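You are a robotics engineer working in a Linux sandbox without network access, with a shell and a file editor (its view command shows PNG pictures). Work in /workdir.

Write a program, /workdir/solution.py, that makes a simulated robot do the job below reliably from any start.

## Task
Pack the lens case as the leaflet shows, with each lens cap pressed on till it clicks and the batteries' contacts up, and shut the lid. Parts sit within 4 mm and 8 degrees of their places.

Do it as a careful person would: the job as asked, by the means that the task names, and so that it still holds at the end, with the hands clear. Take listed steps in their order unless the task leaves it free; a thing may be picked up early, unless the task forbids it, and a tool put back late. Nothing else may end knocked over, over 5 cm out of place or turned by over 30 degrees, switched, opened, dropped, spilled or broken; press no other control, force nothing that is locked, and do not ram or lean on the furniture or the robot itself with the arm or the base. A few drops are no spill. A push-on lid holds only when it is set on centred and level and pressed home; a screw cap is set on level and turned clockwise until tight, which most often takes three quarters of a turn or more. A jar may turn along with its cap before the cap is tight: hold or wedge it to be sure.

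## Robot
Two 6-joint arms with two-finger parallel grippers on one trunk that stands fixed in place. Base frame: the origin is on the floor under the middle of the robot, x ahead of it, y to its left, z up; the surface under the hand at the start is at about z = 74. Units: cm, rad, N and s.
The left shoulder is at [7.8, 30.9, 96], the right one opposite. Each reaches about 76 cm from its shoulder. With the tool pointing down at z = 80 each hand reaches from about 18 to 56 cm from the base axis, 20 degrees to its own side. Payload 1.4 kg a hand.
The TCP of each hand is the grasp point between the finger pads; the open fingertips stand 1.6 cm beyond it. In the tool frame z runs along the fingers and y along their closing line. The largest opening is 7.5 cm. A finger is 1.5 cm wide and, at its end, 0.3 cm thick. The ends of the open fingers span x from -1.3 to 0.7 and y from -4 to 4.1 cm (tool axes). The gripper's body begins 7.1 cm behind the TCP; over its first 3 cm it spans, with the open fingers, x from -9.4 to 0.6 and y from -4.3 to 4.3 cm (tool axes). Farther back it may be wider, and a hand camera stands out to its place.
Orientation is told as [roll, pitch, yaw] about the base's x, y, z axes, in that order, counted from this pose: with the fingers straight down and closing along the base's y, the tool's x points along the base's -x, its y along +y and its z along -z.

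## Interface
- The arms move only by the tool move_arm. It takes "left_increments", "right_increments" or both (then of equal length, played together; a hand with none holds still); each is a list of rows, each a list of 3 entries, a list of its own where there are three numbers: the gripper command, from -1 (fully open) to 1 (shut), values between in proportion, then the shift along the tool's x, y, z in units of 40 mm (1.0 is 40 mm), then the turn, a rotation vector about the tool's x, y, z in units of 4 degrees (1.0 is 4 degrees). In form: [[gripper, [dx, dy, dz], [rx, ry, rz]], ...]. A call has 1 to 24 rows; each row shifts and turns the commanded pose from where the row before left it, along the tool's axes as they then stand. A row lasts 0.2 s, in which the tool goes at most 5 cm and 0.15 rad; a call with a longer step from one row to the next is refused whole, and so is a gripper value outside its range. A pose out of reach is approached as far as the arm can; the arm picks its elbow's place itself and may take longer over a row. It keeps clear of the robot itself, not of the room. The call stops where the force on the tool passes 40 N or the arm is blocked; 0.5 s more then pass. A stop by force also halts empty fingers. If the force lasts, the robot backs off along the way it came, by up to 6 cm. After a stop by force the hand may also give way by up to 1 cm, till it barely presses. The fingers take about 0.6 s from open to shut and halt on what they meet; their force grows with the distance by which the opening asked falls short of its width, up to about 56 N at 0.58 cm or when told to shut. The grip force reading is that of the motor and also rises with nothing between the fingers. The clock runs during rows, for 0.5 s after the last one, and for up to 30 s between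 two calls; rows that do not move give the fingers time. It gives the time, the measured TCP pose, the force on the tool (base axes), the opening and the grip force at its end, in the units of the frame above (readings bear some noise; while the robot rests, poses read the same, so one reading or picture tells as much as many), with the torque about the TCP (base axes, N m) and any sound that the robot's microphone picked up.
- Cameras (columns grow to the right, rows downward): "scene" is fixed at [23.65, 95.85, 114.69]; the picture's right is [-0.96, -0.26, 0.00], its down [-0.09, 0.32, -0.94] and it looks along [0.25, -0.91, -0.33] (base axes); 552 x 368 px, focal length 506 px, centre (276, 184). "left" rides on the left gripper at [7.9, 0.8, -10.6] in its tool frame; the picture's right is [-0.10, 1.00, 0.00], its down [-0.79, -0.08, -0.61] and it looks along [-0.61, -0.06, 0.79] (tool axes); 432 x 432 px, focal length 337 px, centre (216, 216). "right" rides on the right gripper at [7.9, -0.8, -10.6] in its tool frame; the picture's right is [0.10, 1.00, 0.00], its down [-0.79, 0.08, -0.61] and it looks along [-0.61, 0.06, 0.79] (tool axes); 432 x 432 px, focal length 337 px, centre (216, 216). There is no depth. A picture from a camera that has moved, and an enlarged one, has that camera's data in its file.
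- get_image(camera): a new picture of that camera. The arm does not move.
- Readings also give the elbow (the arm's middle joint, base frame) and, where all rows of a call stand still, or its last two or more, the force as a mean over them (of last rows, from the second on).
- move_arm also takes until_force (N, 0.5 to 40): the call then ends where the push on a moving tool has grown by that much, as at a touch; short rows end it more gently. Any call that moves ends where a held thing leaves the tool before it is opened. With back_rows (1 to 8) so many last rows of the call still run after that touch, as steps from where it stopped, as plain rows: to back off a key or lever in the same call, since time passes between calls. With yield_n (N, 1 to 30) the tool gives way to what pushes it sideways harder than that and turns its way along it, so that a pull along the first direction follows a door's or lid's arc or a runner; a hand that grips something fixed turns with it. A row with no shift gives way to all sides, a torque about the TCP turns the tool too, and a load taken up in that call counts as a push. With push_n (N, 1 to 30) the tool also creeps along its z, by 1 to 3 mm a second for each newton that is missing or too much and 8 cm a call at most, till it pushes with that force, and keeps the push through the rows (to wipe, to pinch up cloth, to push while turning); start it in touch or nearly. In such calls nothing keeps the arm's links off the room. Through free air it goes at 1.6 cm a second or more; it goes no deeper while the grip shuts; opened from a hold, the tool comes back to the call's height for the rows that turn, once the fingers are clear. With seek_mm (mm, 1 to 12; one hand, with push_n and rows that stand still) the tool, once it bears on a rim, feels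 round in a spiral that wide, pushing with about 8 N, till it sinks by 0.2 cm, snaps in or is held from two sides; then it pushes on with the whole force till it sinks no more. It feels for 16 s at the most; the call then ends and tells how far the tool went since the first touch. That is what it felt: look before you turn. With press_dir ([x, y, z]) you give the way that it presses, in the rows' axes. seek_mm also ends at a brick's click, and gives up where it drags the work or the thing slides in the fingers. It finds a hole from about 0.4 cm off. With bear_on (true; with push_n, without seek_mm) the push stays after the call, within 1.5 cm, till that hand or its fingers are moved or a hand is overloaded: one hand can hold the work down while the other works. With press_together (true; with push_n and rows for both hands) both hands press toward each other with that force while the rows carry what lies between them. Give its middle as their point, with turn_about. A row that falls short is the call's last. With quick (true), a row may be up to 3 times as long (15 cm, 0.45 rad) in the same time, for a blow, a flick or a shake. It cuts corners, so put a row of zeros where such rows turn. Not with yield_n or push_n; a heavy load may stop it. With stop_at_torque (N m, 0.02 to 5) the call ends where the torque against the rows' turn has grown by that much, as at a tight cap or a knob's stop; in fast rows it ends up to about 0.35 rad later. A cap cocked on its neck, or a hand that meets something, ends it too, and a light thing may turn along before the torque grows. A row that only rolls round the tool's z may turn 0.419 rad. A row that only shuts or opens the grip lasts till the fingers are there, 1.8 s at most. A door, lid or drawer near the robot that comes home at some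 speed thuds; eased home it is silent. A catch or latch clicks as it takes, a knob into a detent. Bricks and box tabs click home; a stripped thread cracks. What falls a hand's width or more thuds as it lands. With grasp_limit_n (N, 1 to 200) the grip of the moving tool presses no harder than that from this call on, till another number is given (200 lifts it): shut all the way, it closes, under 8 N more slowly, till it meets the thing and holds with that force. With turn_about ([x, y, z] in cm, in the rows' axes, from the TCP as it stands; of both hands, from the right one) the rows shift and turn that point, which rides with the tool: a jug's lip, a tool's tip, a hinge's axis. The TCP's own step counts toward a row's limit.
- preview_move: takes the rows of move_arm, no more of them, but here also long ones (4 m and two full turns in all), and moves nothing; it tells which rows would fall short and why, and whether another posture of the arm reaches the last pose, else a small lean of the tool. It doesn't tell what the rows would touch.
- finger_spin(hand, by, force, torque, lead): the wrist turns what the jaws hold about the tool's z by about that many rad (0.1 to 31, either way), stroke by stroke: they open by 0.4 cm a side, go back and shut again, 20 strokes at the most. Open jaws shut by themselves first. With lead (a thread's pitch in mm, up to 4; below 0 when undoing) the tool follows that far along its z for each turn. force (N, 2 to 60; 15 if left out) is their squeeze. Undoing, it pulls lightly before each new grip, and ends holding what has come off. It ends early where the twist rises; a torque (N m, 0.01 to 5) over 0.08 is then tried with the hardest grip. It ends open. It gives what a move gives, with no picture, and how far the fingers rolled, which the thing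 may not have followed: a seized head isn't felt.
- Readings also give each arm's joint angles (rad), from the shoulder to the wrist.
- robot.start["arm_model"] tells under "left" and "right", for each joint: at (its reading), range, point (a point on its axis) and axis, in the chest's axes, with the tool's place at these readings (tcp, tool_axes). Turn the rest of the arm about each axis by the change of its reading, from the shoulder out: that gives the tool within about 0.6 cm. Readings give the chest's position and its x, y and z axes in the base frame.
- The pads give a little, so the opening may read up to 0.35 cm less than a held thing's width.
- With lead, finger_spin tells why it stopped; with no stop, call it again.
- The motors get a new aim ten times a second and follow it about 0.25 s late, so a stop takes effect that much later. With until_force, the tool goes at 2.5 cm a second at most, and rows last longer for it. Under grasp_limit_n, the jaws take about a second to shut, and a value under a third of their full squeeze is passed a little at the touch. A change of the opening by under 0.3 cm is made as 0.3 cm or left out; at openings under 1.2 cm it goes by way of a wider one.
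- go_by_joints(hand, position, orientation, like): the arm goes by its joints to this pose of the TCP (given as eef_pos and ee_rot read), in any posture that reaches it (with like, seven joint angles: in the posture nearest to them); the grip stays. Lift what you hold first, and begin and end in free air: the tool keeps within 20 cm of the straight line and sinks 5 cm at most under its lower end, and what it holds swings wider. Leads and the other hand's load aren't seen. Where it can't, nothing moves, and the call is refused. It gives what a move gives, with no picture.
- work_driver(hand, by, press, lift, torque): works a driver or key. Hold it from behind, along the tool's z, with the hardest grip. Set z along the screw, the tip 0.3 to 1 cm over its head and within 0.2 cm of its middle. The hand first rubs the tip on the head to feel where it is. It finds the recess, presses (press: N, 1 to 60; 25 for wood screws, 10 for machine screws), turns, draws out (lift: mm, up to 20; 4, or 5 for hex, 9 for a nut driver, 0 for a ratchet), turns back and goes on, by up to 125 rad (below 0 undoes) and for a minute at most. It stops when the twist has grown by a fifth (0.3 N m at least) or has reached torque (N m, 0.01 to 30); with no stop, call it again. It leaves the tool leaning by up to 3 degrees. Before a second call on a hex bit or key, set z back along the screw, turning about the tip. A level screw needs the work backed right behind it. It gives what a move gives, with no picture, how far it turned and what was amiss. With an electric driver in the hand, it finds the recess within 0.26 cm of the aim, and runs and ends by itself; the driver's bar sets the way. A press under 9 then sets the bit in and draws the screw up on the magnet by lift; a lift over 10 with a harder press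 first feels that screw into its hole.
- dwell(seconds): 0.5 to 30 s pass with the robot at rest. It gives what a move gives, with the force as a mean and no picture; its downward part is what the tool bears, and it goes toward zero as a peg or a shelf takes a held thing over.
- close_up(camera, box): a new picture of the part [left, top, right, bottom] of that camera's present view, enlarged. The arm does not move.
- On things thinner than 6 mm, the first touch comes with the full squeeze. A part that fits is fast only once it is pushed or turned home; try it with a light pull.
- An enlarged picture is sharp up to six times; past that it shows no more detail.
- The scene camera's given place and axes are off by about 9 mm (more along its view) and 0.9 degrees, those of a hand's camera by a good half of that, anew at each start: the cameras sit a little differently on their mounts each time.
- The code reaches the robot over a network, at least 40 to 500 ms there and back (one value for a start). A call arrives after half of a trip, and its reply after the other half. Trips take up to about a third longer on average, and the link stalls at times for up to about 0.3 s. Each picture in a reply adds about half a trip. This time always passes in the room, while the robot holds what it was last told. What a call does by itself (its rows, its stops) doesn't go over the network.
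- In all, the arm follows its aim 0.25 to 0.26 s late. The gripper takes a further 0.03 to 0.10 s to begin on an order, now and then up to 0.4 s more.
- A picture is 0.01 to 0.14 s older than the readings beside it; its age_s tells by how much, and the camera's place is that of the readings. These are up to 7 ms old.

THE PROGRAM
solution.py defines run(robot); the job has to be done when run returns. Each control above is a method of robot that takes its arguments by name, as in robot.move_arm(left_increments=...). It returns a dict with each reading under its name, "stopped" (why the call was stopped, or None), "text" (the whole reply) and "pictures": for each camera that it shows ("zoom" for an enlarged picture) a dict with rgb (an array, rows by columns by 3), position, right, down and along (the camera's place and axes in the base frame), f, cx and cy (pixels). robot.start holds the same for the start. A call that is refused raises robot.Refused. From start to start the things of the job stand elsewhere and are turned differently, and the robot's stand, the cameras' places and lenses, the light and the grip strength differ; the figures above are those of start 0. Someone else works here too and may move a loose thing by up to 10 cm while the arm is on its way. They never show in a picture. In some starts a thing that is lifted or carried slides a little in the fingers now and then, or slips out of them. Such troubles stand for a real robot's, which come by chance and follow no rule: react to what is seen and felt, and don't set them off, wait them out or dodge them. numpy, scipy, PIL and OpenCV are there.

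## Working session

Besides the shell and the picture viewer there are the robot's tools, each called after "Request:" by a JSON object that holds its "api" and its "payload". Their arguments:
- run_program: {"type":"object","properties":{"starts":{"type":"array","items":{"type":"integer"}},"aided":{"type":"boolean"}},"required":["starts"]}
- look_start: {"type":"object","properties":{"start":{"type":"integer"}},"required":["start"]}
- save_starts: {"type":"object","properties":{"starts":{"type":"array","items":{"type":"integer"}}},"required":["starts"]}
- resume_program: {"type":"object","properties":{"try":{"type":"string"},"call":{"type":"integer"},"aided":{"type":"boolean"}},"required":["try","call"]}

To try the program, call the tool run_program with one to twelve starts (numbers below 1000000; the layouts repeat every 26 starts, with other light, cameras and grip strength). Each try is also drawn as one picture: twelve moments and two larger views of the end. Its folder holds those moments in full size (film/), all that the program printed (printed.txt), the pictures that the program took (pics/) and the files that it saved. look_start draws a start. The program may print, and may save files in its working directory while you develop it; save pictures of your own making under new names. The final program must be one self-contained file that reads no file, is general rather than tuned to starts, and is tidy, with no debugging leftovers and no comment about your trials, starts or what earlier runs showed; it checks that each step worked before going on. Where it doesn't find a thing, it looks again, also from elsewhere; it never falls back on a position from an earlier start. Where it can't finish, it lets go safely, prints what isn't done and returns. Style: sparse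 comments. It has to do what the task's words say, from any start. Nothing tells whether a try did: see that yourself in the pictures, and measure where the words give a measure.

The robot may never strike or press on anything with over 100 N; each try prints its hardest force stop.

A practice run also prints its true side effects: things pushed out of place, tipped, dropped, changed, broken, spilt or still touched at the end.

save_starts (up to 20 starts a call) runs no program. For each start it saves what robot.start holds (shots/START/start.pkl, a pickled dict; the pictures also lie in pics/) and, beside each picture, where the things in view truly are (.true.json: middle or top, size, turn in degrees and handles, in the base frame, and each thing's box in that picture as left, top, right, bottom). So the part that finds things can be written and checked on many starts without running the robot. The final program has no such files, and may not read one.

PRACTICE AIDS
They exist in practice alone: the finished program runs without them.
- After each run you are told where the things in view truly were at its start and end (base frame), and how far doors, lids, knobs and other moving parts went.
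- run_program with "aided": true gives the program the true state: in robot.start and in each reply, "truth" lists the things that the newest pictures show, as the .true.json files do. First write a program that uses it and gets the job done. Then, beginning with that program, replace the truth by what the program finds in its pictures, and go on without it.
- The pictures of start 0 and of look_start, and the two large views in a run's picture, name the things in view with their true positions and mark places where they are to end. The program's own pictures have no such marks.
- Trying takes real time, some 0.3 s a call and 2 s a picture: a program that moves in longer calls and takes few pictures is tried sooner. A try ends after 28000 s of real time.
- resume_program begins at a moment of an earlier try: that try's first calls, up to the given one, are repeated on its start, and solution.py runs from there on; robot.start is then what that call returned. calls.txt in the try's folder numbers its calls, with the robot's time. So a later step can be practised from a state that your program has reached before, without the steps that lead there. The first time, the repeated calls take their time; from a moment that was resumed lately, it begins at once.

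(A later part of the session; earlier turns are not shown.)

```bash
cd /workdir; cat src/c_models.py; cat src/b_edges.py
```

```text
# The things of the job. A part's frame is at the middle of its foot, the case's at the middle of its foam's top,
# with x along the hinge and y toward it.

ANY = (0, 0, 0)
ON_DARK = {'red': (1, -0.3, -0.3), 'yellow': (1, 0.8, -0.4), 'green': (-0.3, 1, 0.1), 'white': (1, 1, 1),
           'orange': (1, 0.5, -0.2), 'blue': (0, 0.4, 1), 'grey': (1, 1, 1)}
ON_TABLE = {'red': (1, -0.6, -0.4), 'yellow': (0.6, 0.4, -1), 'green': (-0.65, 1, -0.35), 'white': (1, 0.6, 0.2),
            'orange': (1, 0, -1), 'blue': (-1, 0, 1), 'grey': (-1, 0, 1), 'gold': (0.5, 0.3, -1),
            'black': (0.45, -0.25, -1)}
HUES = {'red': ((0.55, -0.15), (2, 0.1)), 'yellow': ((0.15, 0.5), (0.35, 1.6)), 'green': ((-0.4, 0.25), (-1.6, 1.4)),
        'white': ((-0.25, -0.25), (0.15, 0.15))}
LENSES = {'red': (5.5, 4.8, -10.72), 'yellow': (5.1, 5.2, -3.42), 'green': (4.7, 5.5, 3.88), 'white': (4.3, 5.8, 11.18)}
FILTERS = {'orange': -11.5, 'blue': -7.5, 'grey': -3.5}
RACK_SLOTS, RACK_FLOOR = (-4.2, 0, 4.2), 0.6
WELL_Y, SLOT_Y, POCKET_Y, POCKETS = 4.2, -3.8, -4.0, (3.5, 10.3)
FOAM, DEPTH = TABLE + 3.8, 3.0
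HINGE, LID_LENGTH, LID_DEPTH = 8.9, 17.6, 4.4
LID_OPEN, LID_AJAR = 108 * DEG, 60 * DEG
CAP_HEIGHT, CAP_DEPTH = 1.4, 1.1


def has_hue(logs, colour, within=0.3):
    """HUES gives each paint's range of (red - green, green - blue); yellow is paler still in full sun."""
    a, b = np.array(HUES[colour])
    chroma = -np.diff(logs, axis=-1) - a
    bleached = np.clip(logs.max(-1) - 0.3, 0, 0.3) * (colour == 'yellow')
    return norm(chroma - np.clip(chroma @ (b - a) / ((b - a) @ (b - a)), -bleached, 1)[..., None] * (b - a)) < within


def case_edges():
    labels = [marking(oblong(x, 0.7, -0.15, 2.65, 0.76, 0.33), ON_DARK[c]) for c, (_, _, x) in LENSES.items()]
    labels += [marking(oblong(x, -7.34, -0.15, 2.24, 0.94, 0.33), ON_DARK[c]) for c, x in FILTERS.items()]
    return Edges(*labels, marking(oblong(0, 0, -0.15, 29.98, 16.37, 0.8), (-1, -0.1, 0.5)))


def bevelled_top(radius, height, count, step):
    """The outline of a round top with a bevelled edge: either of the bevel's rims, as the view has it."""
    place, tangent, out = circle(0, 0, height, radius, count)
    bevel = unit(out + EZ)
    return (edge_rows(place - 0.12 * EZ, tangent, bevel, bevel, out, unit(step)),
            edge_rows(place - 0.12 * out, tangent, bevel, EZ, bevel - 0.07 * EZ, unit(step)))


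def lens_edges(colour, count):
    r, h = LENSES[colour][0] / 2, LENSES[colour][1]
    place, tangent, out = circle(0, 0, h - 1.3, r + 0.04, count)
    return Edges(edge_rows(place, tangent, unit(out + EZ), unit(out + 0.3 * EZ), out - 0.07 * EZ, unit(ON_TABLE[colour])),
                 side_edge(circle(0, 0, h - 2, r + 0.03, count), ON_DARK[colour]),
                 side_edge(circle(0, 0, h - 1.25, r - 0.22, count), ON_DARK[colour], -1),
                 side_edge(circle(0, 0, 0.36, r - 0.02, count // 2), ON_TABLE['black']),
                 *bevelled_top(r - 0.31, h + 0.02, count // 2, ON_TABLE['black']))


def cap_edges(colour, count, step=None):
    r, step = LENSES[colour][0] / 2, step or ON_TABLE[colour]
    return Edges(*bevelled_top(r, CAP_HEIGHT, count, step), side_edge(circle(0, 0, 0, r, count), step))


def battery_edges(spacing, step=ON_TABLE['white']):
    contacts = [marking(oblong(x, 0, 5.22, 0.4, 0.81, spacing), ON_TABLE['gold']) for x in (-0.81, 0, 0.81)]
    return Edges(*contacts, top_edge(oblong(0, 0, 5.1, 3.78, 2.18, 1.6 * spacing), step),
                 side_edge(oblong(0, 0, 0.1, 3.78, 2.18, 1.6 * spacing), step))


def rack_edges(spacing):
    outline = [edge(oblong(0, 0, z, 13, 7.2, spacing), (1, 0.2, -1)) for edge, z in ((top_edge, 2), (side_edge, 0))]
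    return Edges(*outline)


def box_lines(size, spacing, least=3):
    """For each of a box's twelve edges: points, their tangent, and the two faces that meet there."""
    axes, half = np.eye(3), np.array(size) / 2
    for k, first, second in zip(*grid(range(3), (-1, 1), (-1, 1))):
        a, b = first * axes[k - 1], second * axes[k - 2]
        along = np.linspace(-0.8, 0.8, int(max(size[k] / spacing, least)))[:, None]
        yield (a + b + EZ + axes[k] * along) * half - 0.02 * (a + b), axes[k], a, b


def drum_lines(radius, heights, end, count):
    """The same for a cylinder's rim at one end, and for its side taken as count flat strips."""
    place, tangent, out = circle(0, 0, 0, radius, count)
    wide = (np.pi / count + 0.02) * tangent
    return [(place - 0.05 * out + end * EZ, tangent, out, np.sign(end - heights[0]) * EZ)] \
        + [(place + z * EZ, EZ, out + wide, out - wide) for z in heights]


def outline_edges(lines, step):
    """Edges that count where just one of their two faces is seen."""
    return [edge_rows(place, tangent, unit(a + b), *faces[::order], unit(step)) for place, tangent, a, b in lines
            for faces in [(a - 0.1 * b, b - 0.1 * a)] for order in (1, -1)]


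def box_edges(size, spacing):
    """All twelve edges of a box, each seen while one of its two faces is."""
    return Edges(*[edge_rows(place, tangent, unit(a + b), front, back, ANY)
                   for place, tangent, a, b in box_lines(size, spacing, 7) for front, back in ((a, 0 * a), (b, a))])


def tumbled_edges(kind, colour, size, count, step=None):
    """A part's outline and marks as seen from any side."""
    r, h, spacing = size[0] / 2, size[2], 18 / count
    step = step or (ANY if kind == 'lens' else ON_TABLE['white' if colour in ('', 'grey') else colour])
    if kind == 'lens':
        lines = drum_lines(r, np.arange(0.7, h - 2, 2 * spacing), 0.3, count)
        marks = outline_edges(drum_lines(r - 0.31, [h - 0.6], h - 0.05, count), ANY)
        marks += [side_edge(circle(0, 0, h - 2, r + 0.03, count), ON_DARK[colour]), marking(circle(0, 0, h, r - 0.68, count // 2), ANY)]
        for radius, back in ((r + 0.04, EZ), (r - 0.25, -EZ)):
            place, tangent, out = circle(0, 0, h - 1.27, radius, count)
            marks.append(edge_rows(place, tangent, unit(EZ - 0.3 * out), out, back, unit(ON_DARK[colour])))
    elif kind == 'cap':
        lines = drum_lines(r, [0.45], 0.03, count) + drum_lines(r, [0.95], h - 0.05, count)
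        place, tangent, out = circle(0, 0, h - 0.1, r - 0.04, count // 2)
        marks = [edge_rows(*circle(0, 0, 0, r - 0.3, count), -EZ, 0 * EZ, ANY), edge_rows(place, tangent, unit(out - EZ), out, -EZ, ANY)]
    elif kind == 'filter':
        lines, window = box_lines(size, spacing), Edges(marking(oblong(0, 0, 0.2, 3.5, 3.5, spacing), -np.array(ON_DARK[colour])))
        marks = [window.moved(shift(z=h / 2) @ turn(1, angle)) for angle in (np.pi / 2, -np.pi / 2)]
    else:
        lines = box_lines(size, spacing)
        marks = [marking(oblong(x, 0, 5.22, 0.4, 0.81, spacing), ON_TABLE['gold']) for x in (-0.81, 0, 0.81)][::1 if count > 12 else 3]
    return Edges(*outline_edges(lines, step), *marks)


def finger_edges():
    outer = np.array([[0.64, 3.945, 1.6], [0.655, 4.42, -1.16], [0.685, 5.76, -4.41]])
    inner = np.array([[0.48, 3.742, 1.6], [-0.53, 3.75, 1.63], [-1.83, 3.77, 0.26], [-4.94, 3.96, -3.32]])
    lines = [(a, b, 8, EY) for a, b in zip(outer, outer[1:])] + [(a, b, 6, -EY) for a, b in zip(inner, inner[1:])]
    rows = []
    for mirror in ([1, 1, 1], [1, -1, 1]):
        for a, b, count, out in lines + [(outer[0], inner[0], 3, EZ)]:
            place = a + (b - a) * np.linspace(0.15, 0.85, count)[:, None]
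            rows.append(edge_rows(place * mirror, unit(b - a) * mirror, out * mirror, unit(EX - EZ), 0 * EZ,
                                  unit([-0.7, -1, -1.3])))
    return Edges(*rows)


def gripper_hulls(width):
    """Convex pieces of the gripper as its own camera sees it, in the tool frame."""
    front = [[0.65, 0.2, 1.63], [0.6, 0, 1.63], [-0.55, 0, 1.65], [-1.85, 0, 0.3], [-3.1, 0.05, -1.2], [0.67, 0.7, -1.2]]
    back = [[-3.1, 0.05, -1.2], [0.67, 0.7, -1.2], [-5, 0.2, -3.3], [-9.5, 0.4, -4.3], [0.7, 2.8, -5.8], [0.7, 0.3, -6.5]]
    hulls = [(np.array(piece) + [0, width / 2, 0]) * [1, sign, 1] for piece in (front, back) for sign in (1, -1)]
    return hulls + [np.c_[tuple(grid([0.8, -9.5], [-6.5, 6.5], [-5.9, -10]))]]


def lid_edges():
    """The lid's outline against whatever lies beyond it, and its label."""
    rows = [edge_rows(place - HINGE * EY, tangent, unit(a + b), *faces, unit(ON_TABLE['orange']))
            for place, tangent, a, b in box_lines((31, 17.4, 3.9), 1.0) if (a + b)[1] < 1 for faces in ((a, b), (b, a))]
    return Edges(*rows, marking(oblong(0, 0.2 - HINGE, 3.9, 10.15, 3.05, 0.6), ON_TABLE['blue']))


CASE_EDGES, FINGER_EDGES, LID_EDGES = case_edges(), finger_edges(), lid_edges()


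class Solid:
    """A box, given by its pose and its ranges, whose upright corners are rounded by radius."""

    def __init__(self, pose, xs, ys, zs, radius=0.0, owner=None):
        ranges = np.array([xs, ys, zs], float)
        self.pose, self.half = pose @ shift(*ranges.mean(1)), np.ptp(ranges, axis=1) / 2
        self.radius, self.owner, self.inverse = float(radius), owner, inv(self.pose)
        self.core, self.reach = (self.half - [radius, radius, 0])[:, None], np.abs(self.pose[:3, :3]) @ self.half

    def distance(self, points):
        shape, inverse = points.shape[:-1], self.inverse.astype(points.dtype)
        x, y, z = np.abs(inverse[:3, :3] @ points.reshape(-1, 3).T + inverse[:3, 3:]) - self.core.astype(points.dtype)
        side = np.sqrt(np.maximum(x, 0) ** 2 + np.maximum(y, 0) ** 2) + np.minimum(np.maximum(x, y), 0) - self.radius
        return (np.sqrt(np.maximum(side, 0) ** 2 + np.maximum(z, 0) ** 2) + np.minimum(np.maximum(side, z), 0)).reshape(shape)

    def corners(self, margin=0.0):
        if self.radius:
            return apply(self.pose, np.vstack([circle(0, 0, z * self.half[2], self.radius + margin, 20)[0] for z in (-1, 1)]))
        return apply(self.pose, np.c_[tuple(grid(*[(-h, h) for h in self.half + [margin, margin, 0]]))])

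    def blocks(self, eye, points, margin=0.0):
        a, b = [p @ self.inverse[:3, :3].T + self.inverse[:3, 3] for p in (eye, points)]
        half = self.half + margin - [0.1 * self.radius, 0.1 * self.radius, 0]
        ray = np.where(np.abs(b - a) < 1e-9, 1e-9, b - a)
        near, far = (-half - a) / ray, (half - a) / ray
        return np.maximum(np.minimum(near, far).max(-1), 0) < np.minimum(np.maximum(near, far).min(-1), 0.995)


def lid_frame(case, angle):
    """At the hinge, with the shut lid lying along -y and rising along z."""
    return case @ shift(y=HINGE) @ turn(0, -angle)


def case_solids(case, angle=LID_OPEN):
    lid = lid_frame(case, angle)
    return [Solid(case, (-15.5, 15.5), (-8.7, 8.9), (-3.8, 0), owner='case'),
            Solid(case, (-4.8, 4.8), (-11.4, -8.7), (-2.8, -0.6), owner='case'),
            Solid(lid, (-15.5, 15.5), (-LID_LENGTH, 0), (0, LID_DEPTH), owner='lid'),
            Solid(lid, (-2, 2), (-LID_LENGTH - 0.6, -LID_LENGTH), (-1.2, 1.5), owner='lid')]


class Thing:
    """A loose thing. Its pose is None while it hasn't been found. Once packed it has a seat in the case's frame;
    in the rack, a slot in the rack's. A part that may not be standing upright on either counts as tumbled."""

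    def __init__(self, kind, colour, size, model, rough, gap, period=0.0):
        self.kind, self.colour, self.size = kind, colour, np.array(size, float)
        self.model, self.rough, self.gap, self.period = model, rough, gap, period
        self.name, self.middle = f'{colour} {kind}'.strip(), shift(z=size[2] / 2)
        self.close = cap_edges(colour, 64, ANY) if kind == 'cap' else battery_edges(0.2, ANY) if kind == 'battery' else model
        self.pose, self.last_pose, self.seat, self.slot, self.tumbled, self.failures = None, None, None, None, False, 0

    def any_side(self, count, step=None):
        return tumbled_edges(self.kind, self.colour, self.size, count, step)

    def attitudes(self):
        """Poses of all kinds about the origin as the middle."""
        yaw, lean, spin = grid(np.arange(0, 360, 15), np.arange(0, 181, 22.5), np.arange(0, 180 if self.period else 1, 30))
        distinct = (lean % 180 > 0) | (spin == 0) & (yaw < 180 * bool(self.period) + 1)
        return (turn(2, yaw * DEG) @ turn(1, lean * DEG) @ turn(2, spin * DEG) @ inv(self.middle))[distinct]

    def lowest(self, poses):
        return apply(poses, self.solid(shift()).corners())[..., 2].min(-1)

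    def solid(self, pose=None):
        x, y, z = self.size
        return Solid(self.pose if pose is None else pose, (-x / 2, x / 2), (-y / 2, y / 2), (0, z),
                     0.0 if self.period else x / 2, self)

    def seats(self):
        if self.kind == 'battery':
            return [shift(x, POCKET_Y, -DEPTH) for x in POCKETS]
        if self.kind == 'filter':
            return [shift(FILTERS[self.colour], SLOT_Y, -DEPTH)]
        _, height, x = LENSES[self.colour]
        return [shift(x, WELL_Y, (height - CAP_DEPTH) * (self.kind == 'cap') - DEPTH)]

    def plausible(self, view, poses):
        """Those of the poses at which a point or two of the thing would have about the right colour."""
        if self.kind == 'cap':
            return poses[has_hue(view.colours(shift(z=CAP_HEIGHT), poses[:, :3, 3]), self.colour, 0.45)]
        if self.kind == 'lens' and self.colour != 'white':
            toward = unit((view.pose[:3, 3] - poses[:, :3, 3]) * [1, 1, 0]) * (self.size[0] / 2 - 0.05)
            return poses[np.any([has_hue(view.colours(shift(z=self.size[2] - drop), poses[:, :3, 3] + toward * out),
                                         self.colour, 0.4) for drop, out in ((1.4, 1), (1.1, 0.9), (1.7, 1.1))], 0)]
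        if self.kind == 'rack':
            logs = [view.colours(shift(x, y, 2), poses[:, :3, 3]) for x, y in zip(*grid(span(2, 2), span(2, 2)))]
            poses = poses[np.sum([log[:, 0] > log[:, 2] + 0.1 for log in logs], 0) >= 4]
        if self.kind == 'battery':
            gold = [view.colours(shift(x, y, 5.2), poses[:, :3, 3]) @ unit(ON_TABLE['gold'])
                    for x, y in ((0, 0), (0.7, 0.7), (-0.7, 0.7), (0.7, -0.7), (-0.7, -0.7))]
            poses = poses[gold[0] > np.sort(gold[1:], 0)[2] + 0.08]
        return (poses[:, None] @ turn(2, np.arange(0, self.period + 0.01, 0.21))).reshape(-1, 4, 4)

    def shows_paint(self, view, pose):
        """False where the picture shows another colour on a cap, or on the near side of a lens's ring."""
        if self.period:
            return True
        r, h = self.size[0] / 2, self.size[2]
        place, _, out = circle(0, 0, h - 1.6, r, 60) if self.kind == 'lens' else circle(0, 0, h / 2, r / 2, 60)
        near = (unit((inv(pose) @ view.pose)[:3, 3] - place) * out).sum(1) > (0.25 if self.kind == 'lens' else -1)
        logs = view.colours(pose, place[near])
        return has_hue(logs, self.colour, 0.55).sum() >= 0.3 * np.isfinite(logs[:, 0]).sum()

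    def painted(self, view, model, fit, within):
        if self.kind not in ('lens', 'cap'):
            return True
        rows = [k for k in fit.index if self.kind == 'cap' or 1 < self.size[2] - model.place[k, 2] < 2.1]
        logs = view.colours(fit.world, (model.place - (0.15 if self.kind == 'lens' else 0.4) * model.out)[rows])
        return has_hue(logs, self.colour, within).sum() > 0.5 * max(len(rows), 10)


def twins(part):
    """The turns of a part that leave it looking the same, but for those about its own z."""
    return part.middle @ turn(0, np.arange(4 if part.kind == 'filter' else 1) * np.pi / 2) @ inv(part.middle)


def make_parts():
    parts = [Thing('lens', c, (d, d, h), lens_edges(c, 64), lens_edges(c, 20), 0.3) for c, (d, h, _) in LENSES.items()]
    parts += [Thing('cap', c, (d, d, CAP_HEIGHT), cap_edges(c, 64), cap_edges(c, 20), 0.35)
              for c, (d, _, _) in LENSES.items()]
    parts += [Thing('filter', c, (0.8, 5, 5), box_edges((0.8, 5, 5), 0.3), None, 0.2, np.pi) for c in FILTERS]
    return parts + [Thing('battery', '', (3.8, 2.2, 5.2), battery_edges(0.2), battery_edges(0.8), 0.22, np.pi)
                    for _ in POCKETS]


SHEET = turn(0, 63 * DEG) @ shift(y=14.85)


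def leaflet_edges():
    """The three pictures of the shut case in the leaflet's lower row."""
    rows = []
    for x, slant, length, width in ((-5.1, -0.25, 8.2, 4.6), (4.9, -0.25, 8.2, 4.6), (15.0, 0, 9.0, 5.4)):
        place, tangent, out = oblong(0, 0, 0, length, width, 2.0)
        T = SHEET @ flat(x, -7.4, slant, 0)
        R = T[:3, :3].T
        rows.append(edge_rows(apply(T, place), tangent @ R, out @ R, EZ @ R, 0 * EZ, unit((1, -0.4, -0.7))))
    return Edges(*rows)


# Pictures, and models made of edge points that are matched against them.

def lookup(image, u, v):
    u, v = np.atleast_2d(u - 0.5).astype(np.float32), np.atleast_2d(v - 0.5).astype(np.float32)
    return cv2.remap(image, u, v, cv2.INTER_LINEAR, borderValue=(np.nan,) * 4)


class View:
    """A hand camera's picture as log colour; what the gripper hides is NaN."""

    def __init__(self, picture, arm):
        self.arm, self.q, self.width = arm, arm.q.copy(), arm.width
        self.f, self.centre = picture['f'], np.array([picture['cx'], picture['cy']])
        rgb = np.asarray(picture['rgb'], np.float32)
        self.size = np.array(rgb.shape[1::-1])
        self.log = cv2.GaussianBlur(np.log((rgb + 12) / (330 - rgb)), (0, 0), 0.7)

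    @property
    def tool(self):
        return self.arm.tool_at(self.q)

    @property
    def pose(self):
        return self.tool @ self.arm.mount

    def pixels(self, points):
        depth = np.where(points[..., 2:] > 1, points[..., 2:], np.nan)
        return points[..., :2] / depth * self.f + self.centre

    def hide(self, corners, margin):
        """Blanks the outline of a convex body whose corners are given in the camera's frame."""
        points = corners[:, :2] / np.maximum(corners[:, 2:], 0.5) * self.f + self.centre
        hull = cv2.convexHull(np.clip(points, -2e4, 2e4).astype(np.int32))
        mask = np.zeros(self.log.shape[:2], np.uint8)
        cv2.fillConvexPoly(mask, hull, 1)
        cv2.polylines(mask, [hull], True, 1, max(1, int(2 * margin * self.f)))
        self.log[mask > 0] = np.nan

    def hide_gripper(self, margin=0.012):
        for hull in gripper_hulls(self.width):
            self.hide(apply(inv(self.arm.mount), hull), margin)

    def without(self, solids):
        view = copy.copy(self)
        view.log = self.log.copy()
        for solid in solids:
            view.hide(apply(inv(self.pose), solid.corners()), 0.01)
        return view

    def colours(self, T, points):
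        """Log colour at points of a model whose pose in the world is T."""
        uv = np.nan_to_num(self.pixels(apply(inv(self.pose) @ T, points)), nan=-9)
        chunks = [lookup(self.log, *uv[k:k + 30000].T)[0] for k in range(0, len(uv), 30000)]
        return np.vstack(chunks + [np.zeros((0, 3))])


class Edges:
    """Each point has a place, a tangent, a way outward, a face that must be seen, one that must not,
    and the colour step expected from outside to inside (zero where any step will do)."""

    def __init__(self, *pieces):
        self.rows = np.vstack(pieces)
        self.place, self.tangent, self.out, self.front, self.back, self.step = np.split(self.rows, 6, 1)

    def moved(self, T):
        return edge_rows(apply(T, self.place), *[v @ T[:3, :3].T for v in (self.tangent, self.out, self.front, self.back)],
                         self.step)

    def facing(self, eye):
        ray = unit(eye[..., None, :] - self.place)
        return ((ray * self.front).sum(-1) > 0.12) & ((ray * self.back).sum(-1) <= 0.05)


def edge_rows(*columns):
    return np.hstack(np.broadcast_arrays(*[np.atleast_2d(c) for c in columns]))


def circle(x, y, z, radius, count):
    a = np.arange(count) * 2 * np.pi / count
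    out = np.c_[np.cos(a), np.sin(a), 0 * a]
    return out * radius + [x, y, z], np.cross(EZ, out), out


def oblong(x, y, z, length, width, spacing):
    parts = []
    for out, half, across in ((EX, length, width), (EY, width, length)):
        count = max(1, int(round(across / spacing)))
        along = (np.arange(count)[:, None] + 0.5 - count / 2) / count * (across - 0.1)
        for sign in (1, -1):
            tangent = np.cross(EZ, sign * out)
            parts.append(edge_rows([x, y, z] + sign * out * half / 2 + along * tangent, tangent, sign * out))
    return np.split(np.vstack(parts), 3, 1)


def marking(curve, step):
    return edge_rows(*curve, EZ, 0 * EZ, unit(step))


def top_edge(curve, step):
    place, tangent, out = curve
    return edge_rows(place, tangent, unit(out + EZ), EZ, out, unit(step))


def side_edge(curve, step, inside=1):
    """A level line on an upright face; inside is +1 where the inside lies above it."""
    place, tangent, out = curve
    return edge_rows(place, tangent, inside * unit(out - EZ), out, 0 * EZ, unit(step))


def match(view, model, poses, gap):
    """For each pose in the world, how well the picture shows the model's steps, from -1 to 1."""
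    if not len(poses):
        return np.zeros(0)
    channels, which = np.unique(model.step, axis=0, return_inverse=True)
    blur = max(0.3, 0.4 * gap * view.f / np.median(norm(poses[::17, :3, 3] - view.pose[:3, 3])))
    images = [cv2.GaussianBlur(view.log @ c.astype(np.float32) if c.any() else view.log, (0, 0), blur) for c in channels]
    lens = np.array([[view.f, 0, view.centre[0], 0], [0, view.f, view.centre[1], 0], [0, 0, 1, 0]])
    sums = []
    for start in range(0, len(poses), 2000):
        T = inv(view.pose) @ poses[start:start + 2000]
        P, eye = (lens @ T).astype(np.float32), inv(T)[:, :3, 3]
        eye = (eye / norm(eye)[:, None]).astype(np.float32)
        total, count, due = np.zeros((3, len(T)))
        for k, image in enumerate(images):
            pick = which.ravel() == k
            sides = []
            for sign in (-1, 1):
                X = np.c_[model.place[pick] + sign * gap * model.out[pick], np.ones(pick.sum())].T.astype(np.float32)
                depth = 1 / np.maximum(P[:, 2] @ X, 1e-3)
                sides.append(lookup(image, P[:, 0] @ X * depth, P[:, 1] @ X * depth))
            step = sides[0] - sides[1] if image.ndim == 2 else 0.6 * norm(sides[0] - sides[1]) - 0.05
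            facing = (eye @ model.front[pick].T.astype(np.float32) > 0.12) \
                & (eye @ model.back[pick].T.astype(np.float32) <= 0.05)
            seen = facing & (step == step)
            total += np.where(seen, np.clip(step * 3.3, -1, 1), 0).sum(1)
            count += seen.sum(1)
            due += facing.sum(1)
        sums.append([total, count, due])
    total, count, due = np.hstack(sums)
    return total / (0.65 * count + 0.35 * np.maximum(due, 0.8 * due.max()) + 1e-6)


def find_edges(view, model, T, reach):
    """Looks up to reach (cm) across each edge of the model, posed at T in the camera's frame."""
    index = np.flatnonzero(model.facing(inv(T)[:3, 3]))
    X = apply(T, model.place[index])
    uv = view.pixels(X)
    along = unit(view.pixels(X + 0.01 * model.tangent[index] @ T[:3, :3].T) - uv)
    normal = np.c_[-along[:, 1], along[:, 0]]
    normal *= np.sign(((view.pixels(X + 0.01 * model.out[index] @ T[:3, :3].T) - uv) * normal).sum(1))[:, None]
    keep = np.all((uv > 0) & (uv < view.size), 1) & np.isfinite(normal[:, 0])
    index, X, uv, normal = index[keep], X[keep], uv[keep], normal[keep]
    if not len(index):
        return index, uv, normal, np.zeros(0, bool)
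    pixels = np.maximum(reach * view.f / X[:, 2], 2.0)
    pitch = np.maximum(pixels / 14, 0.5)
    offsets = np.arange(-17, 18) * pitch[:, None]
    line = lookup(view.log, uv[:, :1] + offsets * normal[:, :1], uv[:, 1:] + offsets * normal[:, 1:])
    step, offsets = line[:, :-4] - line[:, 4:], offsets[:, 3:-3]
    clear = np.isfinite(step[:, 11:20, 0]).all(1)
    step = np.nan_to_num(step)
    size, wanted = norm(step), model.step[index]
    strength = np.where(wanted.any(1)[:, None], (step * wanted[:, None]).sum(2), size)
    before, peak, after = strength[:, :-2], strength[:, 1:-1], strength[:, 2:]
    chroma = np.abs(wanted.sum(1))[:, None] < 0.9
    good = (peak >= before) & (peak > after) & (peak > 0.09) & (np.abs(offsets) <= pixels[:, None]) \
        & (peak > np.where(chroma, 0.15, 0.6) * size[:, 1:-1])
    merit = good * np.sqrt(np.abs(peak)) * np.exp(-0.7 * (offsets / pixels[:, None]) ** 2)
    at = np.arange(len(index)), merit.argmax(1)
    fine = 0.5 * (before[at] - after[at]) / np.minimum(before[at] - 2 * peak[at] + after[at], -1e-6)
    found = uv + (offsets[at] + np.clip(fine, -1, 1) * pitch)[:, None] * normal
    return index[clear], found[clear], normal[clear], good[at][clear]


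class Fit:
    """Moves a model from the pose T (camera frame) onto the picture's edges. The pose is expected at
    prior, with the covariance doubt along and about the model's axes."""

    def __init__(self, view, model, T, reaches, doubt, prior=None):
        prior, firmness = T if prior is None else prior, np.linalg.inv(doubt)
        self.info = np.zeros((6, 6))
        for reach in reaches:
            self.support, self.count, self.seen, self.index = 0.0, 0, 0.0, []
            index, found, normal, good = find_edges(view, model, T, reach)
            if good.sum() < 6:
                break
            place, found, normal = model.place[index[good]], found[good], normal[good]
            for _ in range(3):
                X = apply(T, place)
                scale = view.f / X[:, 2]
                error = np.nan_to_num(((found - view.pixels(X)) * normal).sum(1), nan=99)
                push = np.c_[normal, -(normal * X[:, :2]).sum(1) / X[:, 2]] * scale[:, None] @ T[:3, :3]
                J = np.c_[push, np.cross(place, push)]
                weight = 0.5 / (np.maximum(reach * scale / 3, 0.6) ** 2 + error ** 2)
                self.info = J.T @ (J * weight[:, None])
                pull = J.T @ (weight * error) - firmness @ to_twist(inv(prior) @ T)
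                T = T @ from_twist(np.linalg.solve(self.info + firmness, pull))
            self.index = index[good][np.abs(error) < np.maximum(0.05 * scale, 0.9)]
            self.count = len(self.index)
            self.support = self.count / len(index)
            self.seen = len(index) / max(1, model.facing(inv(T)[:3, 3]).sum())
        self.pose, self.world = T, view.pose @ T
        self.doubt = np.linalg.inv(self.info + firmness)


def doubt(*sigma):
    return np.diag(np.square(sigma))


def outer_doubt(T, *sigma):
    """The same for a model at the pose T, given along and about the outer frame's axes."""
    R = np.kron(np.eye(2), T[:3, :3])
    return R.T @ doubt(*sigma) @ R


def climb(view, model, poses, middle, steps):
    """Moves each pose to the best of random ones near it, by steps (cm, rad) that shrink. Square poses stay square."""
    for move, swing in steps:
        twists = RANDOM.normal(size=(80, 6)) * np.repeat([move, swing], 3) * np.linspace(0, 1.5, 80)[:, None]
        changes = np.where(is_square(poses)[:, None, None, None], from_twist(twists * [1, 1, 1, 0, 0, 1]), from_twist(twists))
        pivots = shift(*(poses @ middle)[:, :3, 3].T)[:, None]
        trials = pivots @ changes @ inv(pivots) @ poses[:, None]
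        scores = match(view, model, trials.reshape(-1, 4, 4), 0.8 * move).reshape(len(poses), -1)
        poses = trials[np.arange(len(poses)), scores.argmax(1)]
    return poses, scores.max(1)
```

```bash
cd /workdir; cat src/d_world.py
```

```text
# What is known of the table and of the arms' own errors.

class Calibration:
    """Kalman filter over the case's x, y and yaw and, for each arm, the errors of its joints, base and camera."""

    SIGMA = [0.01, 0.008, 0.008, 0.035, 0.025, 0.04] + [0.9, 0.35, 0.2, 0.003, 0.007, 1e-4] + [0.35, 0.35, 0.65] + [0.004] * 3
    BASE_TILT = -1 * DEG

    def __init__(self):
        self.x = np.zeros(39)
        self.forget()

    def forget(self):
        self.P = doubt(2, 2, 0.1, *self.SIGMA * 2)

    def errors(self, side, x=None):
        return (self.x if x is None else x)[12 - 9 * side:30 - 9 * side].reshape(3, 6)

    def base(self, side, x=None):
        foot = shift(6, 30 * side, 96)
        return foot @ from_twist(self.errors(side, x)[1]) @ turn(1, self.BASE_TILT) @ inv(foot)

    def tool(self, side, q, x=None):
        return self.base(side, x) @ fk(side, q + self.errors(side, x)[0])

    def joints(self, side, T):
        """The joint readings at which the tool truly is at T."""
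        return ik(side, inv(self.base(side)) @ T) - self.errors(side)[0]

    def mount(self, side, x=None):
        return camera_mount(side) @ from_twist(self.errors(side, x)[2])

    def case(self, x=None):
        return flat(*(self.x if x is None else x)[:3], FOAM)

    def put_case(self, pose, sigma):
        self.x[:3] = pose[0, 3], pose[1, 3], yaw_of(pose)
        self.P[:3, :] = self.P[:, :3] = 0
        self.P[:3, :3] = doubt(sigma, sigma, sigma / 15)

    def expect(self, side, relative):
        """A relative pose as the filter expects it, its derivative by the state, and its covariance."""
        T, H = relative(self.x), np.zeros((6, len(self.x)))
        for k in np.r_[:3, 12 - 9 * side:30 - 9 * side]:
            H[:, k] = to_twist(inv(T) @ relative(self.x + 1e-4 * np.eye(len(self.x))[k])) / 1e-4
        joints = H[:, 12 - 9 * side:18 - 9 * side]
        return T, H, H @ self.P @ H.T + 0.0022 ** 2 * joints @ joints.T + doubt(0.03, 0.03, 0.05, 0.002, 0.002, 0.002)

    def learn(self, expected, fit):
        T, H, S = expected
        change, gain = to_twist(inv(T) @ fit.pose), self.P @ H.T @ np.linalg.inv(S)
        if change @ np.linalg.solve(S, change) > 60:
            return False
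        self.x += gain @ change
        self.P -= gain @ (S - fit.doubt) @ gain.T
        return True


def peaks(poses, scores, apart, count, least):
    chosen = []
    while len(chosen) < count and len(scores) and scores.max() > least:
        chosen.append(poses[scores.argmax()])
        far = norm(poses[:, :2, 3] - chosen[-1][:2, 3]) > apart
        poses, scores = poses[far], scores[far]
    return chosen


def best_near(view, model, pose, half, step, yaws, gap):
    x, y, yaw = grid(span(half, step), span(half, step), yaws)
    poses = pose @ flat(x, y, yaw, 0)
    scores = match(view, model, poses, gap)
    return poses[scores.argmax()], scores.max()


class World:
    def __init__(self):
        self.calibration = Calibration()
        self.parts = make_parts()
        self.rack = Thing('rack', '', (13, 7.2, 2), rack_edges(0.4), rack_edges(1.6), 0.8, np.pi)
        self.leaflet, self.table, self.case_known, self.case_lost, self.lid = None, None, False, False, LID_OPEN
        self.empty = []

    @property
    def case(self):
        return self.calibration.case()

    def solids(self, skip=(), case=None, lid=None):
        case = self.case if case is None else case
        solids = [t.solid(None if t.seat is None else case @ t.seat) for t in self.parts + [self.rack]
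                  if t.pose is not None and t not in skip]
        if self.case_known:
            solids += case_solids(case, self.lid if lid is None else lid)
        if self.leaflet is not None:
            solids += [Solid(self.leaflet @ SHEET, (-21, 21), (-15, 15), (-1, 0.1), owner='leaflet'),
                       Solid(self.leaflet, (-21, 21), (11, 19.5), (0, 20), owner='leaflet')]
        return [s for s in solids if s.owner not in skip]

    def leaflet_outline(self):
        if self.leaflet is None:
            return np.zeros((0, 4))
        x, y = grid(span(21, 1.5), (-0.5, 8))
        return np.c_[apply(self.leaflet, np.c_[x, y, 0 * x])[:, :2], 0 * x + 0.5, 3.5 + 2 * y]

    def in_sight(self, eye, points, skip=(), margin=0.1, solids=None):
        clear = np.ones(points.shape[:-1], bool)
        for solid in self.solids(skip) if solids is None else solids:
            clear &= ~solid.blocks(eye, points, margin)
        return clear

    def unhidden(self, view, model, pose, skip):
        clear = self.in_sight(view.pose[:3, 3], apply(pose, model.place), skip)
        return Edges(model.rows[clear]) if clear.sum() > 8 else None

    def visible(self, view, thing, pose):
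        """The thing's edges that nothing hides; the rack's go together with those of the filters in it."""
        model = self.unhidden(view, thing.model, pose, (thing,))
        for part in self.racked() if model and thing is self.rack else ():
            own = part.pose is not None and self.unhidden(view, part.model, part.pose, (part,))
            model = Edges(model.rows, own.moved(part.slot)) if own else model
        return model

    def see_fingers(self, view):
        """Finds how the camera sits on its mount, from the outline of the open fingers."""
        side = view.arm.side
        expected = self.calibration.expect(side, lambda x: inv(self.calibration.mount(side, x)))
        poses = shift(*grid(span(1.6, 0.08), span(1.6, 0.08), span(2.4, 0.24))) @ expected[0]
        start = poses[match(view, FINGER_EDGES, view.pose @ poses, 0.1).argmax()]
        fit = Fit(view, FINGER_EDGES, start, (0.3, 0.2, 0.1, 0.08), expected[2], expected[0])
        return fit.support > 0.7 and self.calibration.learn(expected, fit)

    def see_case(self, view):
        """Fits the case near where it is expected. Gives its pose as this picture has it, or None."""
        cal, side = self.calibration, view.arm.side
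        if self.shown(view) < 18:
            return None
        expected = cal.expect(side, lambda x: inv(cal.tool(side, view.q, x) @ cal.mount(side, x)) @ cal.case(x))
        T, _, S = expected
        model = self.unhidden(view, CASE_EDGES, self.case, ('case',))
        unsure = np.sqrt(max(S[0, 0], S[1, 1]))
        start, _ = best_near(view, model, self.case, min(3 * unsure + 0.5, 5), 0.25,
                             span(min(3 * np.sqrt(S[5, 5]), 0.2), 0.025), 0.22)
        fit = Fit(view, model, inv(view.pose) @ start, (0.5, 0.3, 0.15, 0.08)[int(unsure < 0.4):], S, T)
        labels = (model.step[fit.index].sum(1) > 0).sum()
        clear = fit.support > 0.55 and labels >= (30 if unsure > 0.5 else 12) or fit.support > 0.8 and unsure < 0.5
        return fit.world if clear and fit.count >= 16 and cal.learn(expected, fit) else None

    def search_case(self, views):
        """Looks for the coloured labels anywhere, and tries the case at every turn about each."""
        guesses = []
        for view in views:
            spots = self.spots(view, FOAM, 0.45, 0, ())
            for colour, at in (('green', (LENSES['green'][2], 0.7)), ('blue', (FILTERS['blue'], -7.34))):
                blob = Edges(marking(circle(0, 0, 0, 0.6, 8), ON_TABLE[colour]))
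                for spot in peaks(spots, match(view, blob, spots, 0.55), 2.5, 4, 0.3):
                    x, y, yaw = grid(span(0.7, 0.7), [0], span(np.pi, 3 * DEG))
                    poses = spot @ turn(2, yaw) @ shift(x - at[0], y - at[1])
                    pose = poses[match(view, CASE_EDGES, poses, 0.35).argmax()]
                    guesses.append((view, *best_near(view, CASE_EDGES, pose, 0.6, 0.3, span(3 * DEG, 1.5 * DEG), 0.3)))
        for view, pose, score in sorted(guesses, key=lambda g: -g[2])[:6]:
            self.calibration.put_case(pose, 2.0)
            self.case_known = True
            if score > 0.25 and self.see_case(view) is not None:
                return True
        self.case_known = False
        return False

    def calibrate(self, views, fingers):
        """The second round starts afresh from the first one's result, so that an early misfit doesn't stay."""
        for again in (False, True):
            if again:
                self.calibration.forget()
                for view in fingers:
                    self.see_fingers(view)
            for view in sorted(views, key=self.shown, reverse=True):
                self.see_case(view)

    def shown(self, view):
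        clear = self.in_sight(view.pose[:3, 3], apply(self.case, CASE_EDGES.place), ('case',))
        return (clear & np.isfinite(view.colours(self.case, CASE_EDGES.place)[:, 0])).sum()

    def spots(self, view, z, step, height, solids, around=None, within=0.0):
        """Places on the table whose point at this height the picture shows."""
        x, y = grid(np.arange(21, 82, step), np.arange(-62, 62, step))
        points = np.c_[x, y, 0 * x + z + height]
        if around is not None:
            points = points[norm(points[:, :2] - around[:2]) < within]
        eye = view.pose[:3, 3]
        uv = view.pixels(apply(inv(view.pose), points))
        keep = np.all((uv > 0) & (uv < view.size - 1), 1) & (norm(points - eye) < 62)
        points, uv = points[keep], uv[keep].astype(int)
        points = points[np.isfinite(view.log[uv[:, 1], uv[:, 0], 0])]
        for solid in solids:
            points = points[~solid.blocks(eye, points) & (solid.distance(points - [0, 0, height - 0.5]) > 0.8)]
        return shift(points[:, 0], points[:, 1], z)

    def search_leaflet(self, views):
        model, views = leaflet_edges(), [view.without(case_solids(self.case)) for view in views]
        x, y, yaw = grid(np.arange(48, 82, 1.2), np.arange(-55, 56, 1.6), np.radians(np.arange(-126, -53, 6)))
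        poses = flat(x, y, yaw)
        for gap, half, step in ((1.2, 1.6, 0.4), (0.6, 0.6, 0.2), (0.4, 0, 1)):
            total, middles = np.zeros(len(poses)), (poses @ [5, 3.4, 6.6, 1])[:, :3]
            for view in views:
                near = np.flatnonzero(np.all(np.abs(view.pixels(apply(inv(view.pose), middles)) - view.centre) < 230, 1))
                total[near] += np.maximum(match(view, model, poses[near], gap) - 0.3, 0)
            best = poses[total.argmax()]
            x, y, yaw = grid(span(half, step), span(half, step), span(3 * half * DEG, 3 * step * DEG))
            poses = best @ flat(x, y, yaw, 0)
        self.leaflet = best if total.max() > 0.7 else None

    def measure_table(self, views):
        """Bounds within which there surely is table: its front edge as seen, else as far as things stand on it."""
        corners = np.vstack([s.corners() for s in self.solids(('lid', 'leaflet'))])[:, :2]
        self.table = np.array([corners.min(0), corners.max(0)])
        y, xs = span(50, 2), np.arange(14, self.table[0, 0] + 1.5, 0.4)
        edge = Edges(marking((np.c_[0 * y, y, 0 * y], EY, -EX), (-1, -0.2, 0.6)))
        scores = sum(match(view, edge, flat(xs, 0), 0.5) for view in views)
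        if scores.max() > 2.5:
            self.table[0, 0] = xs[scores.argmax()]

    def fit_standing(self, view, thing, pose, hue=0.3):
        """Fits a thing that stands upright at about this pose; None if the picture doesn't show it there."""
        model = self.visible(view, thing, pose)
        if model is None:
            return None
        fit = Fit(view, model, inv(view.pose) @ pose, (0.3, 0.15, 0.08),
                  doubt(0.5, 0.5, 0.15, 0.008, 0.008, 0.1 if thing.period else 0.001))
        fit.seen *= len(model.rows) / len(thing.model.rows)
        if fit.seen < 0.3 or fit.count < 10 or not thing.painted(view, model, fit, hue):
            return None
        fit.thing, fit.view = thing, view
        # A narrow gap tells a thing's sharp edges from the soft ones of a patch of light.
        sharp = match(view, model, fit.world[None], max(0.04, 1.5 * norm(fit.pose[:3, 3]) / view.f))[0]
        fit.merit = max(sharp, 0) * fit.support * min(fit.seen + 0.2, 1)
        return fit

    def refit(self, view, thing, pose, within):
        model = self.visible(view, thing, pose)
        if model is None:
            return None
        for step in (within / 7, within / 30):
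            pose, _ = best_near(view, model, pose, 7 * step, step, span(step * bool(thing.period), step / 4), max(step, 0.1))
        return self.fit_standing(view, thing, pose, 0.55)

    def sightings(self, view, things, around=None, within=0.0):
        """Every place where this picture seems to show one of these things."""
        found, spots = [], {}
        big = [s for s in self.solids() if isinstance(s.owner, str)]
        for thing in {t.name: t for t in things}.values():
            step = 1.1 * thing.gap
            if thing.kind not in spots:
                spots[thing.kind] = self.spots(view, TABLE, step, 0.8 * thing.size[2], big, around, within)
            poses = thing.plausible(view, spots[thing.kind])
            many = 1 if thing.colour in ('red', 'green') else 3
            for pose in peaks(poses, match(view, thing.rough, poses, thing.gap), 2.5, many, 0.3):
                pose, score = best_near(view, thing.model, pose, step, step / 3, span(0.12 * bool(thing.period), 0.04), 0.17)
                found.append(self.fit_standing(view, thing, pose) if score > 0.25 else None)
        return [fit for fit in found if fit and fit.merit > 0.15]

    def assign(self, fits, things):
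        """Gives the things, the surest first, the places on which their sightings agree; yields each with its votes."""
        fits = list(fits)
        while True:
            solids, names = self.solids(), [t.name for t in things if t.pose is None]
            fits = [f for f in fits if f.thing.name in names and not self.proved_empty(f.world[:3, 3])
                    and all(s.distance(f.world[:3, 3] + EZ * 0.7) > 0.3 * f.thing.size[1] for s in solids)]
            groups = [[g for g in fits if g.thing.name == f.thing.name and norm(g.world[:2, 3] - f.world[:2, 3]) < 1.2]
                      for f in fits]
            votes = [sum(g.merit ** 3 for g in group) for group in groups]
            if not fits or max(votes) < 0.1:
                return
            group = groups[int(np.argmax(votes))]
            best = max(group, key=lambda f: f.merit / norm(f.pose[:3, 3]))
            thing = next(t for t in things if t.name == best.thing.name and t.pose is None)
            thing.pose = level(best.world, TABLE)
            yield thing, max(votes)
            fits = [f for f in fits if f not in group]
            if thing is self.rack and thing.pose is not None:
                self.fill_rack([f.view for f in group])

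    def proved_empty(self, point):
        return sum(norm(point[:2] - place) < 1.5 for place in self.empty) >= 2

    def floor(self, points):
        return np.where(case_solids(self.case)[0].distance(points * [1, 1, 0] + (FOAM - 1) * EZ) < 0, FOAM - 0.15, TABLE)

    def without_others(self, view, part):
        """The picture without the other parts, except for a cap's own lens, on which it may lie."""
        return view.without([s for s in self.solids(self.mates(part)) if s.owner in self.parts])

    def mates(self, part):
        return [part] + [p for p in self.parts if part.kind == 'cap' and p.colour == part.colour and p.seat is not None]

    def tumbled_scores(self, view, part, middles):
        """For each place of the part's middle and each attitude, how well the picture shows it so."""
        model, attitudes = part.any_side(12), part.attitudes()
        chunks = [shift(*chunk.T)[:, None] @ attitudes for chunk in np.array_split(middles, len(middles) // 40 + 1)]
        return np.vstack([match(view, model, poses.reshape(-1, 4, 4), 0.4).reshape(poses.shape[:2]) for poses in chunks])

    def tumbled_poses(self, view, part, middle, within):
        """The likely poses of a part whose middle shows near this point, with their scores."""
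        across = apply(view.pose, np.c_[tuple(grid(span(within, 0.35), span(within, 0.35), [0]))]) - view.pose[:3, 3]
        scores = self.tumbled_scores(view, part, middle + across)
        poses, chosen = shift(*(middle + across)[scores.argmax(0)].T) @ part.attitudes(), []
        # Poses in which the part could lie still on a level surface come first.
        for pose in poses[np.argsort(-scores.max(0) - 0.2 * is_square(poses))]:
            if len(chosen) < 36 and not any(is_square(pose) == is_square(other) and lean_of(inv(pose) @ other) < 0.4
                                            and (not part.period or abs(pose[:3, 0] @ other[:3, 0]) > 0.9) for other in chosen):
                chosen.append(pose)
        return climb(view, part.any_side(24), np.array(chosen), part.middle,
                     [(0.3, 0.12), (0.2, 0.08), (0.15, 0.06), (0.1, 0.04), (0.08, 0.03), (0.06, 0.02)])

    def tumbled_sightings(self, view, part, within):
        """Poses near its last place in which this picture seems to show the part, the likeliest first."""
        standing = self.sightings(view, [part], part.last_pose[:3, 3], within) if part.kind != 'filter' else []
        found = [(0.5 + fit.merit, fit.world) for fit in standing]
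        view, solids = self.without_others(view, part), [s for s in self.solids() if isinstance(s.owner, str)]
        middles = np.vstack([self.spots(view, floor, 0.6, part.size.min() / 3 + 0.8, solids[floor > TABLE:],
                                        part.last_pose[:3, 3], within) for floor in (TABLE, FOAM - 0.15)])[:, :3, 3]
        middles = middles[middles[:, 2] == self.floor(middles)] + (part.size.min() / 3 + 0.8) * EZ
        for spot in peaks(shift(*middles.T), self.tumbled_scores(view, part, middles).max(1), 3, 4, 0.3) if len(middles) else ():
            poses, scores = self.tumbled_poses(view, part, spot[:3, 3], 0.35)
            found.append((scores.max(), poses[scores.argmax()]))
        return [pose for score, pose in sorted(found, key=lambda f: -f[0]) if score > 0.55]

    def make_out(self, views, part):
        """Finds how the part lies from close pictures taken from different sides; says if they agree on it."""
        views = [self.without_others(view, part) for view in views]
        poses, total = self.tumbled_poses(views[0], part, (part.pose @ part.middle)[:3, 3], 2.1)
        for view in views[1:]:
            poses, scores = climb(view, part.any_side(24), poses, part.middle,
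                                  [(0.7, 0), (0.4, 0), (0.25, 0.01), (0.12, 0.01), (0.08, 0.01), (0.06, 0.01)])
            total += scores
        best = np.argmax(total / len(views) + 0.05 * is_square(poses))
        if total[best] < 0.52 * len(views) or not part.shows_paint(views[-1], poses[best]):
            return False
        self.lay(part, poses[best])
        return True

    def lay(self, part, pose):
        """Takes a part to be at this pose, and to rest on the surface under it if it nearly does."""
        if part.period:
            pose = min(pose @ twins(part), key=lean_of)
        elif abs(pose[2, 2]) < 0.99:
            pose = pose @ turn(2, np.arctan2(pose[2, 1], pose[2, 0]))
        upright = lean_of(pose) < 0.12
        racked = upright and part.kind == 'filter' and self.rack.pose is not None and self.rack.solid().distance(pose[:3, 3]) < 0
        floor = TABLE + RACK_FLOOR if racked else self.floor((pose @ part.middle)[:3, 3])
        rests = (is_square(pose) or upright) and abs(part.lowest(pose) - floor) < 0.9
        part.tumbled = not (rests and upright and floor < FOAM - 1)
        part.pose = shift(z=rests * (floor - part.lowest(pose))) @ pose if part.tumbled else level(pose, floor)
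        part.slot = inv(self.rack.pose) @ part.pose if racked and not part.tumbled else None

    def refit_tumbled(self, view, part, within):
        view, model = self.without_others(view, part), part.any_side(48)
        model = self.unhidden(view, model, part.pose, (part, *self.parts)) or model
        poses, scores = climb(view, model, part.pose[None].repeat(6, 0), part.middle,
                              [(within / 2, 0.04), (0.3, 0.04), (0.15, 0.03), (0.1, 0.02)])
        pose, square = poses[scores.argmax()], is_square(part.pose)
        # The distance is taken more from what was known than from the size in the picture.
        ray = (pose @ part.middle)[:3, 3] - view.pose[:3, 3]
        pose = shift(*ray / ray[2] * (part.pose @ part.middle - pose @ part.middle)[2, 3]) @ pose
        fit = Fit(view, model, inv(view.pose) @ pose, (0.25, 0.15, 0.08),
                  outer_doubt(pose, 0.4, 0.4, *((0.15, 0.002, 0.002) if square else (0.3, 0.04, 0.04)), 0.06))
        return fit if fit.support > 0.55 and fit.count > 20 else None

    def seated(self, view, part, seat):
        """Whether the picture shows the part in this seat rather than raised out of it or not at all."""
        pose, model = self.case @ seat, part.close
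        x, y, z = grid(span(0.48, 0.08), span(0.48, 0.08), np.arange(-0.3, DEPTH + 0.3, 0.1))
        scores = match(view, self.unhidden(view, model, pose, (part,)) or model, pose @ shift(x, y, z), 0.08)
        return scores[z < 0.65].max() > max(0.5, scores.max() - 0.08)

    def fill_rack(self, views):
        """Tells the filters in the rack's three slots apart by how warm their colour is.
        A rack that is found anew is taken to have turned as little as its shape allows."""
        pose, before = self.rack.pose, self.rack.last_pose
        if before is not None:
            return self.move(self.rack, pose @ turn(2, np.pi * (pose[:3, 0] @ before[:3, 0] < 0)))
        top, slots = np.c_[tuple(grid([0], span(2, 0.5), [4.95]))], shift(RACK_SLOTS, 0, RACK_FLOOR)
        logs = [np.vstack([view.colours(pose @ slot, top) for view in views]) for slot in slots]
        warmth = [np.nan_to_num(log[:, 0] - log[:, 2]).sum() / (np.isfinite(log[:, 0]).sum() + 1) for log in logs]
        for colour, slot in zip(('blue', 'grey', 'orange'), slots[np.argsort(warmth)]):
            self.part('filter', colour).slot = slot
        self.move(self.rack, pose)

    def racked(self):
        return [p for p in self.parts if p.slot is not None]

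    def move(self, thing, pose):
        """Notes a thing's new pose, or with None that it has gone."""
        for part in self.racked() if thing is self.rack else ():
            part.pose = None if pose is None else pose @ part.slot
        thing.last_pose, thing.pose = thing.pose if pose is None else thing.last_pose, pose

    def missing(self):
        return [t for t in self.loose() + [self.rack] if t.pose is None and t.slot is None]

    def loose(self, kind=None):
        return [p for p in self.parts if p.seat is None and kind in (None, p.kind)]

    def free_seats(self, part):
        return [seat for seat in part.seats() if not any(np.array_equal(seat, p.seat) for p in self.parts)]

    def part(self, kind, colour):
        return next(p for p in self.parts if (p.kind, p.colour) == (kind, colour))
```

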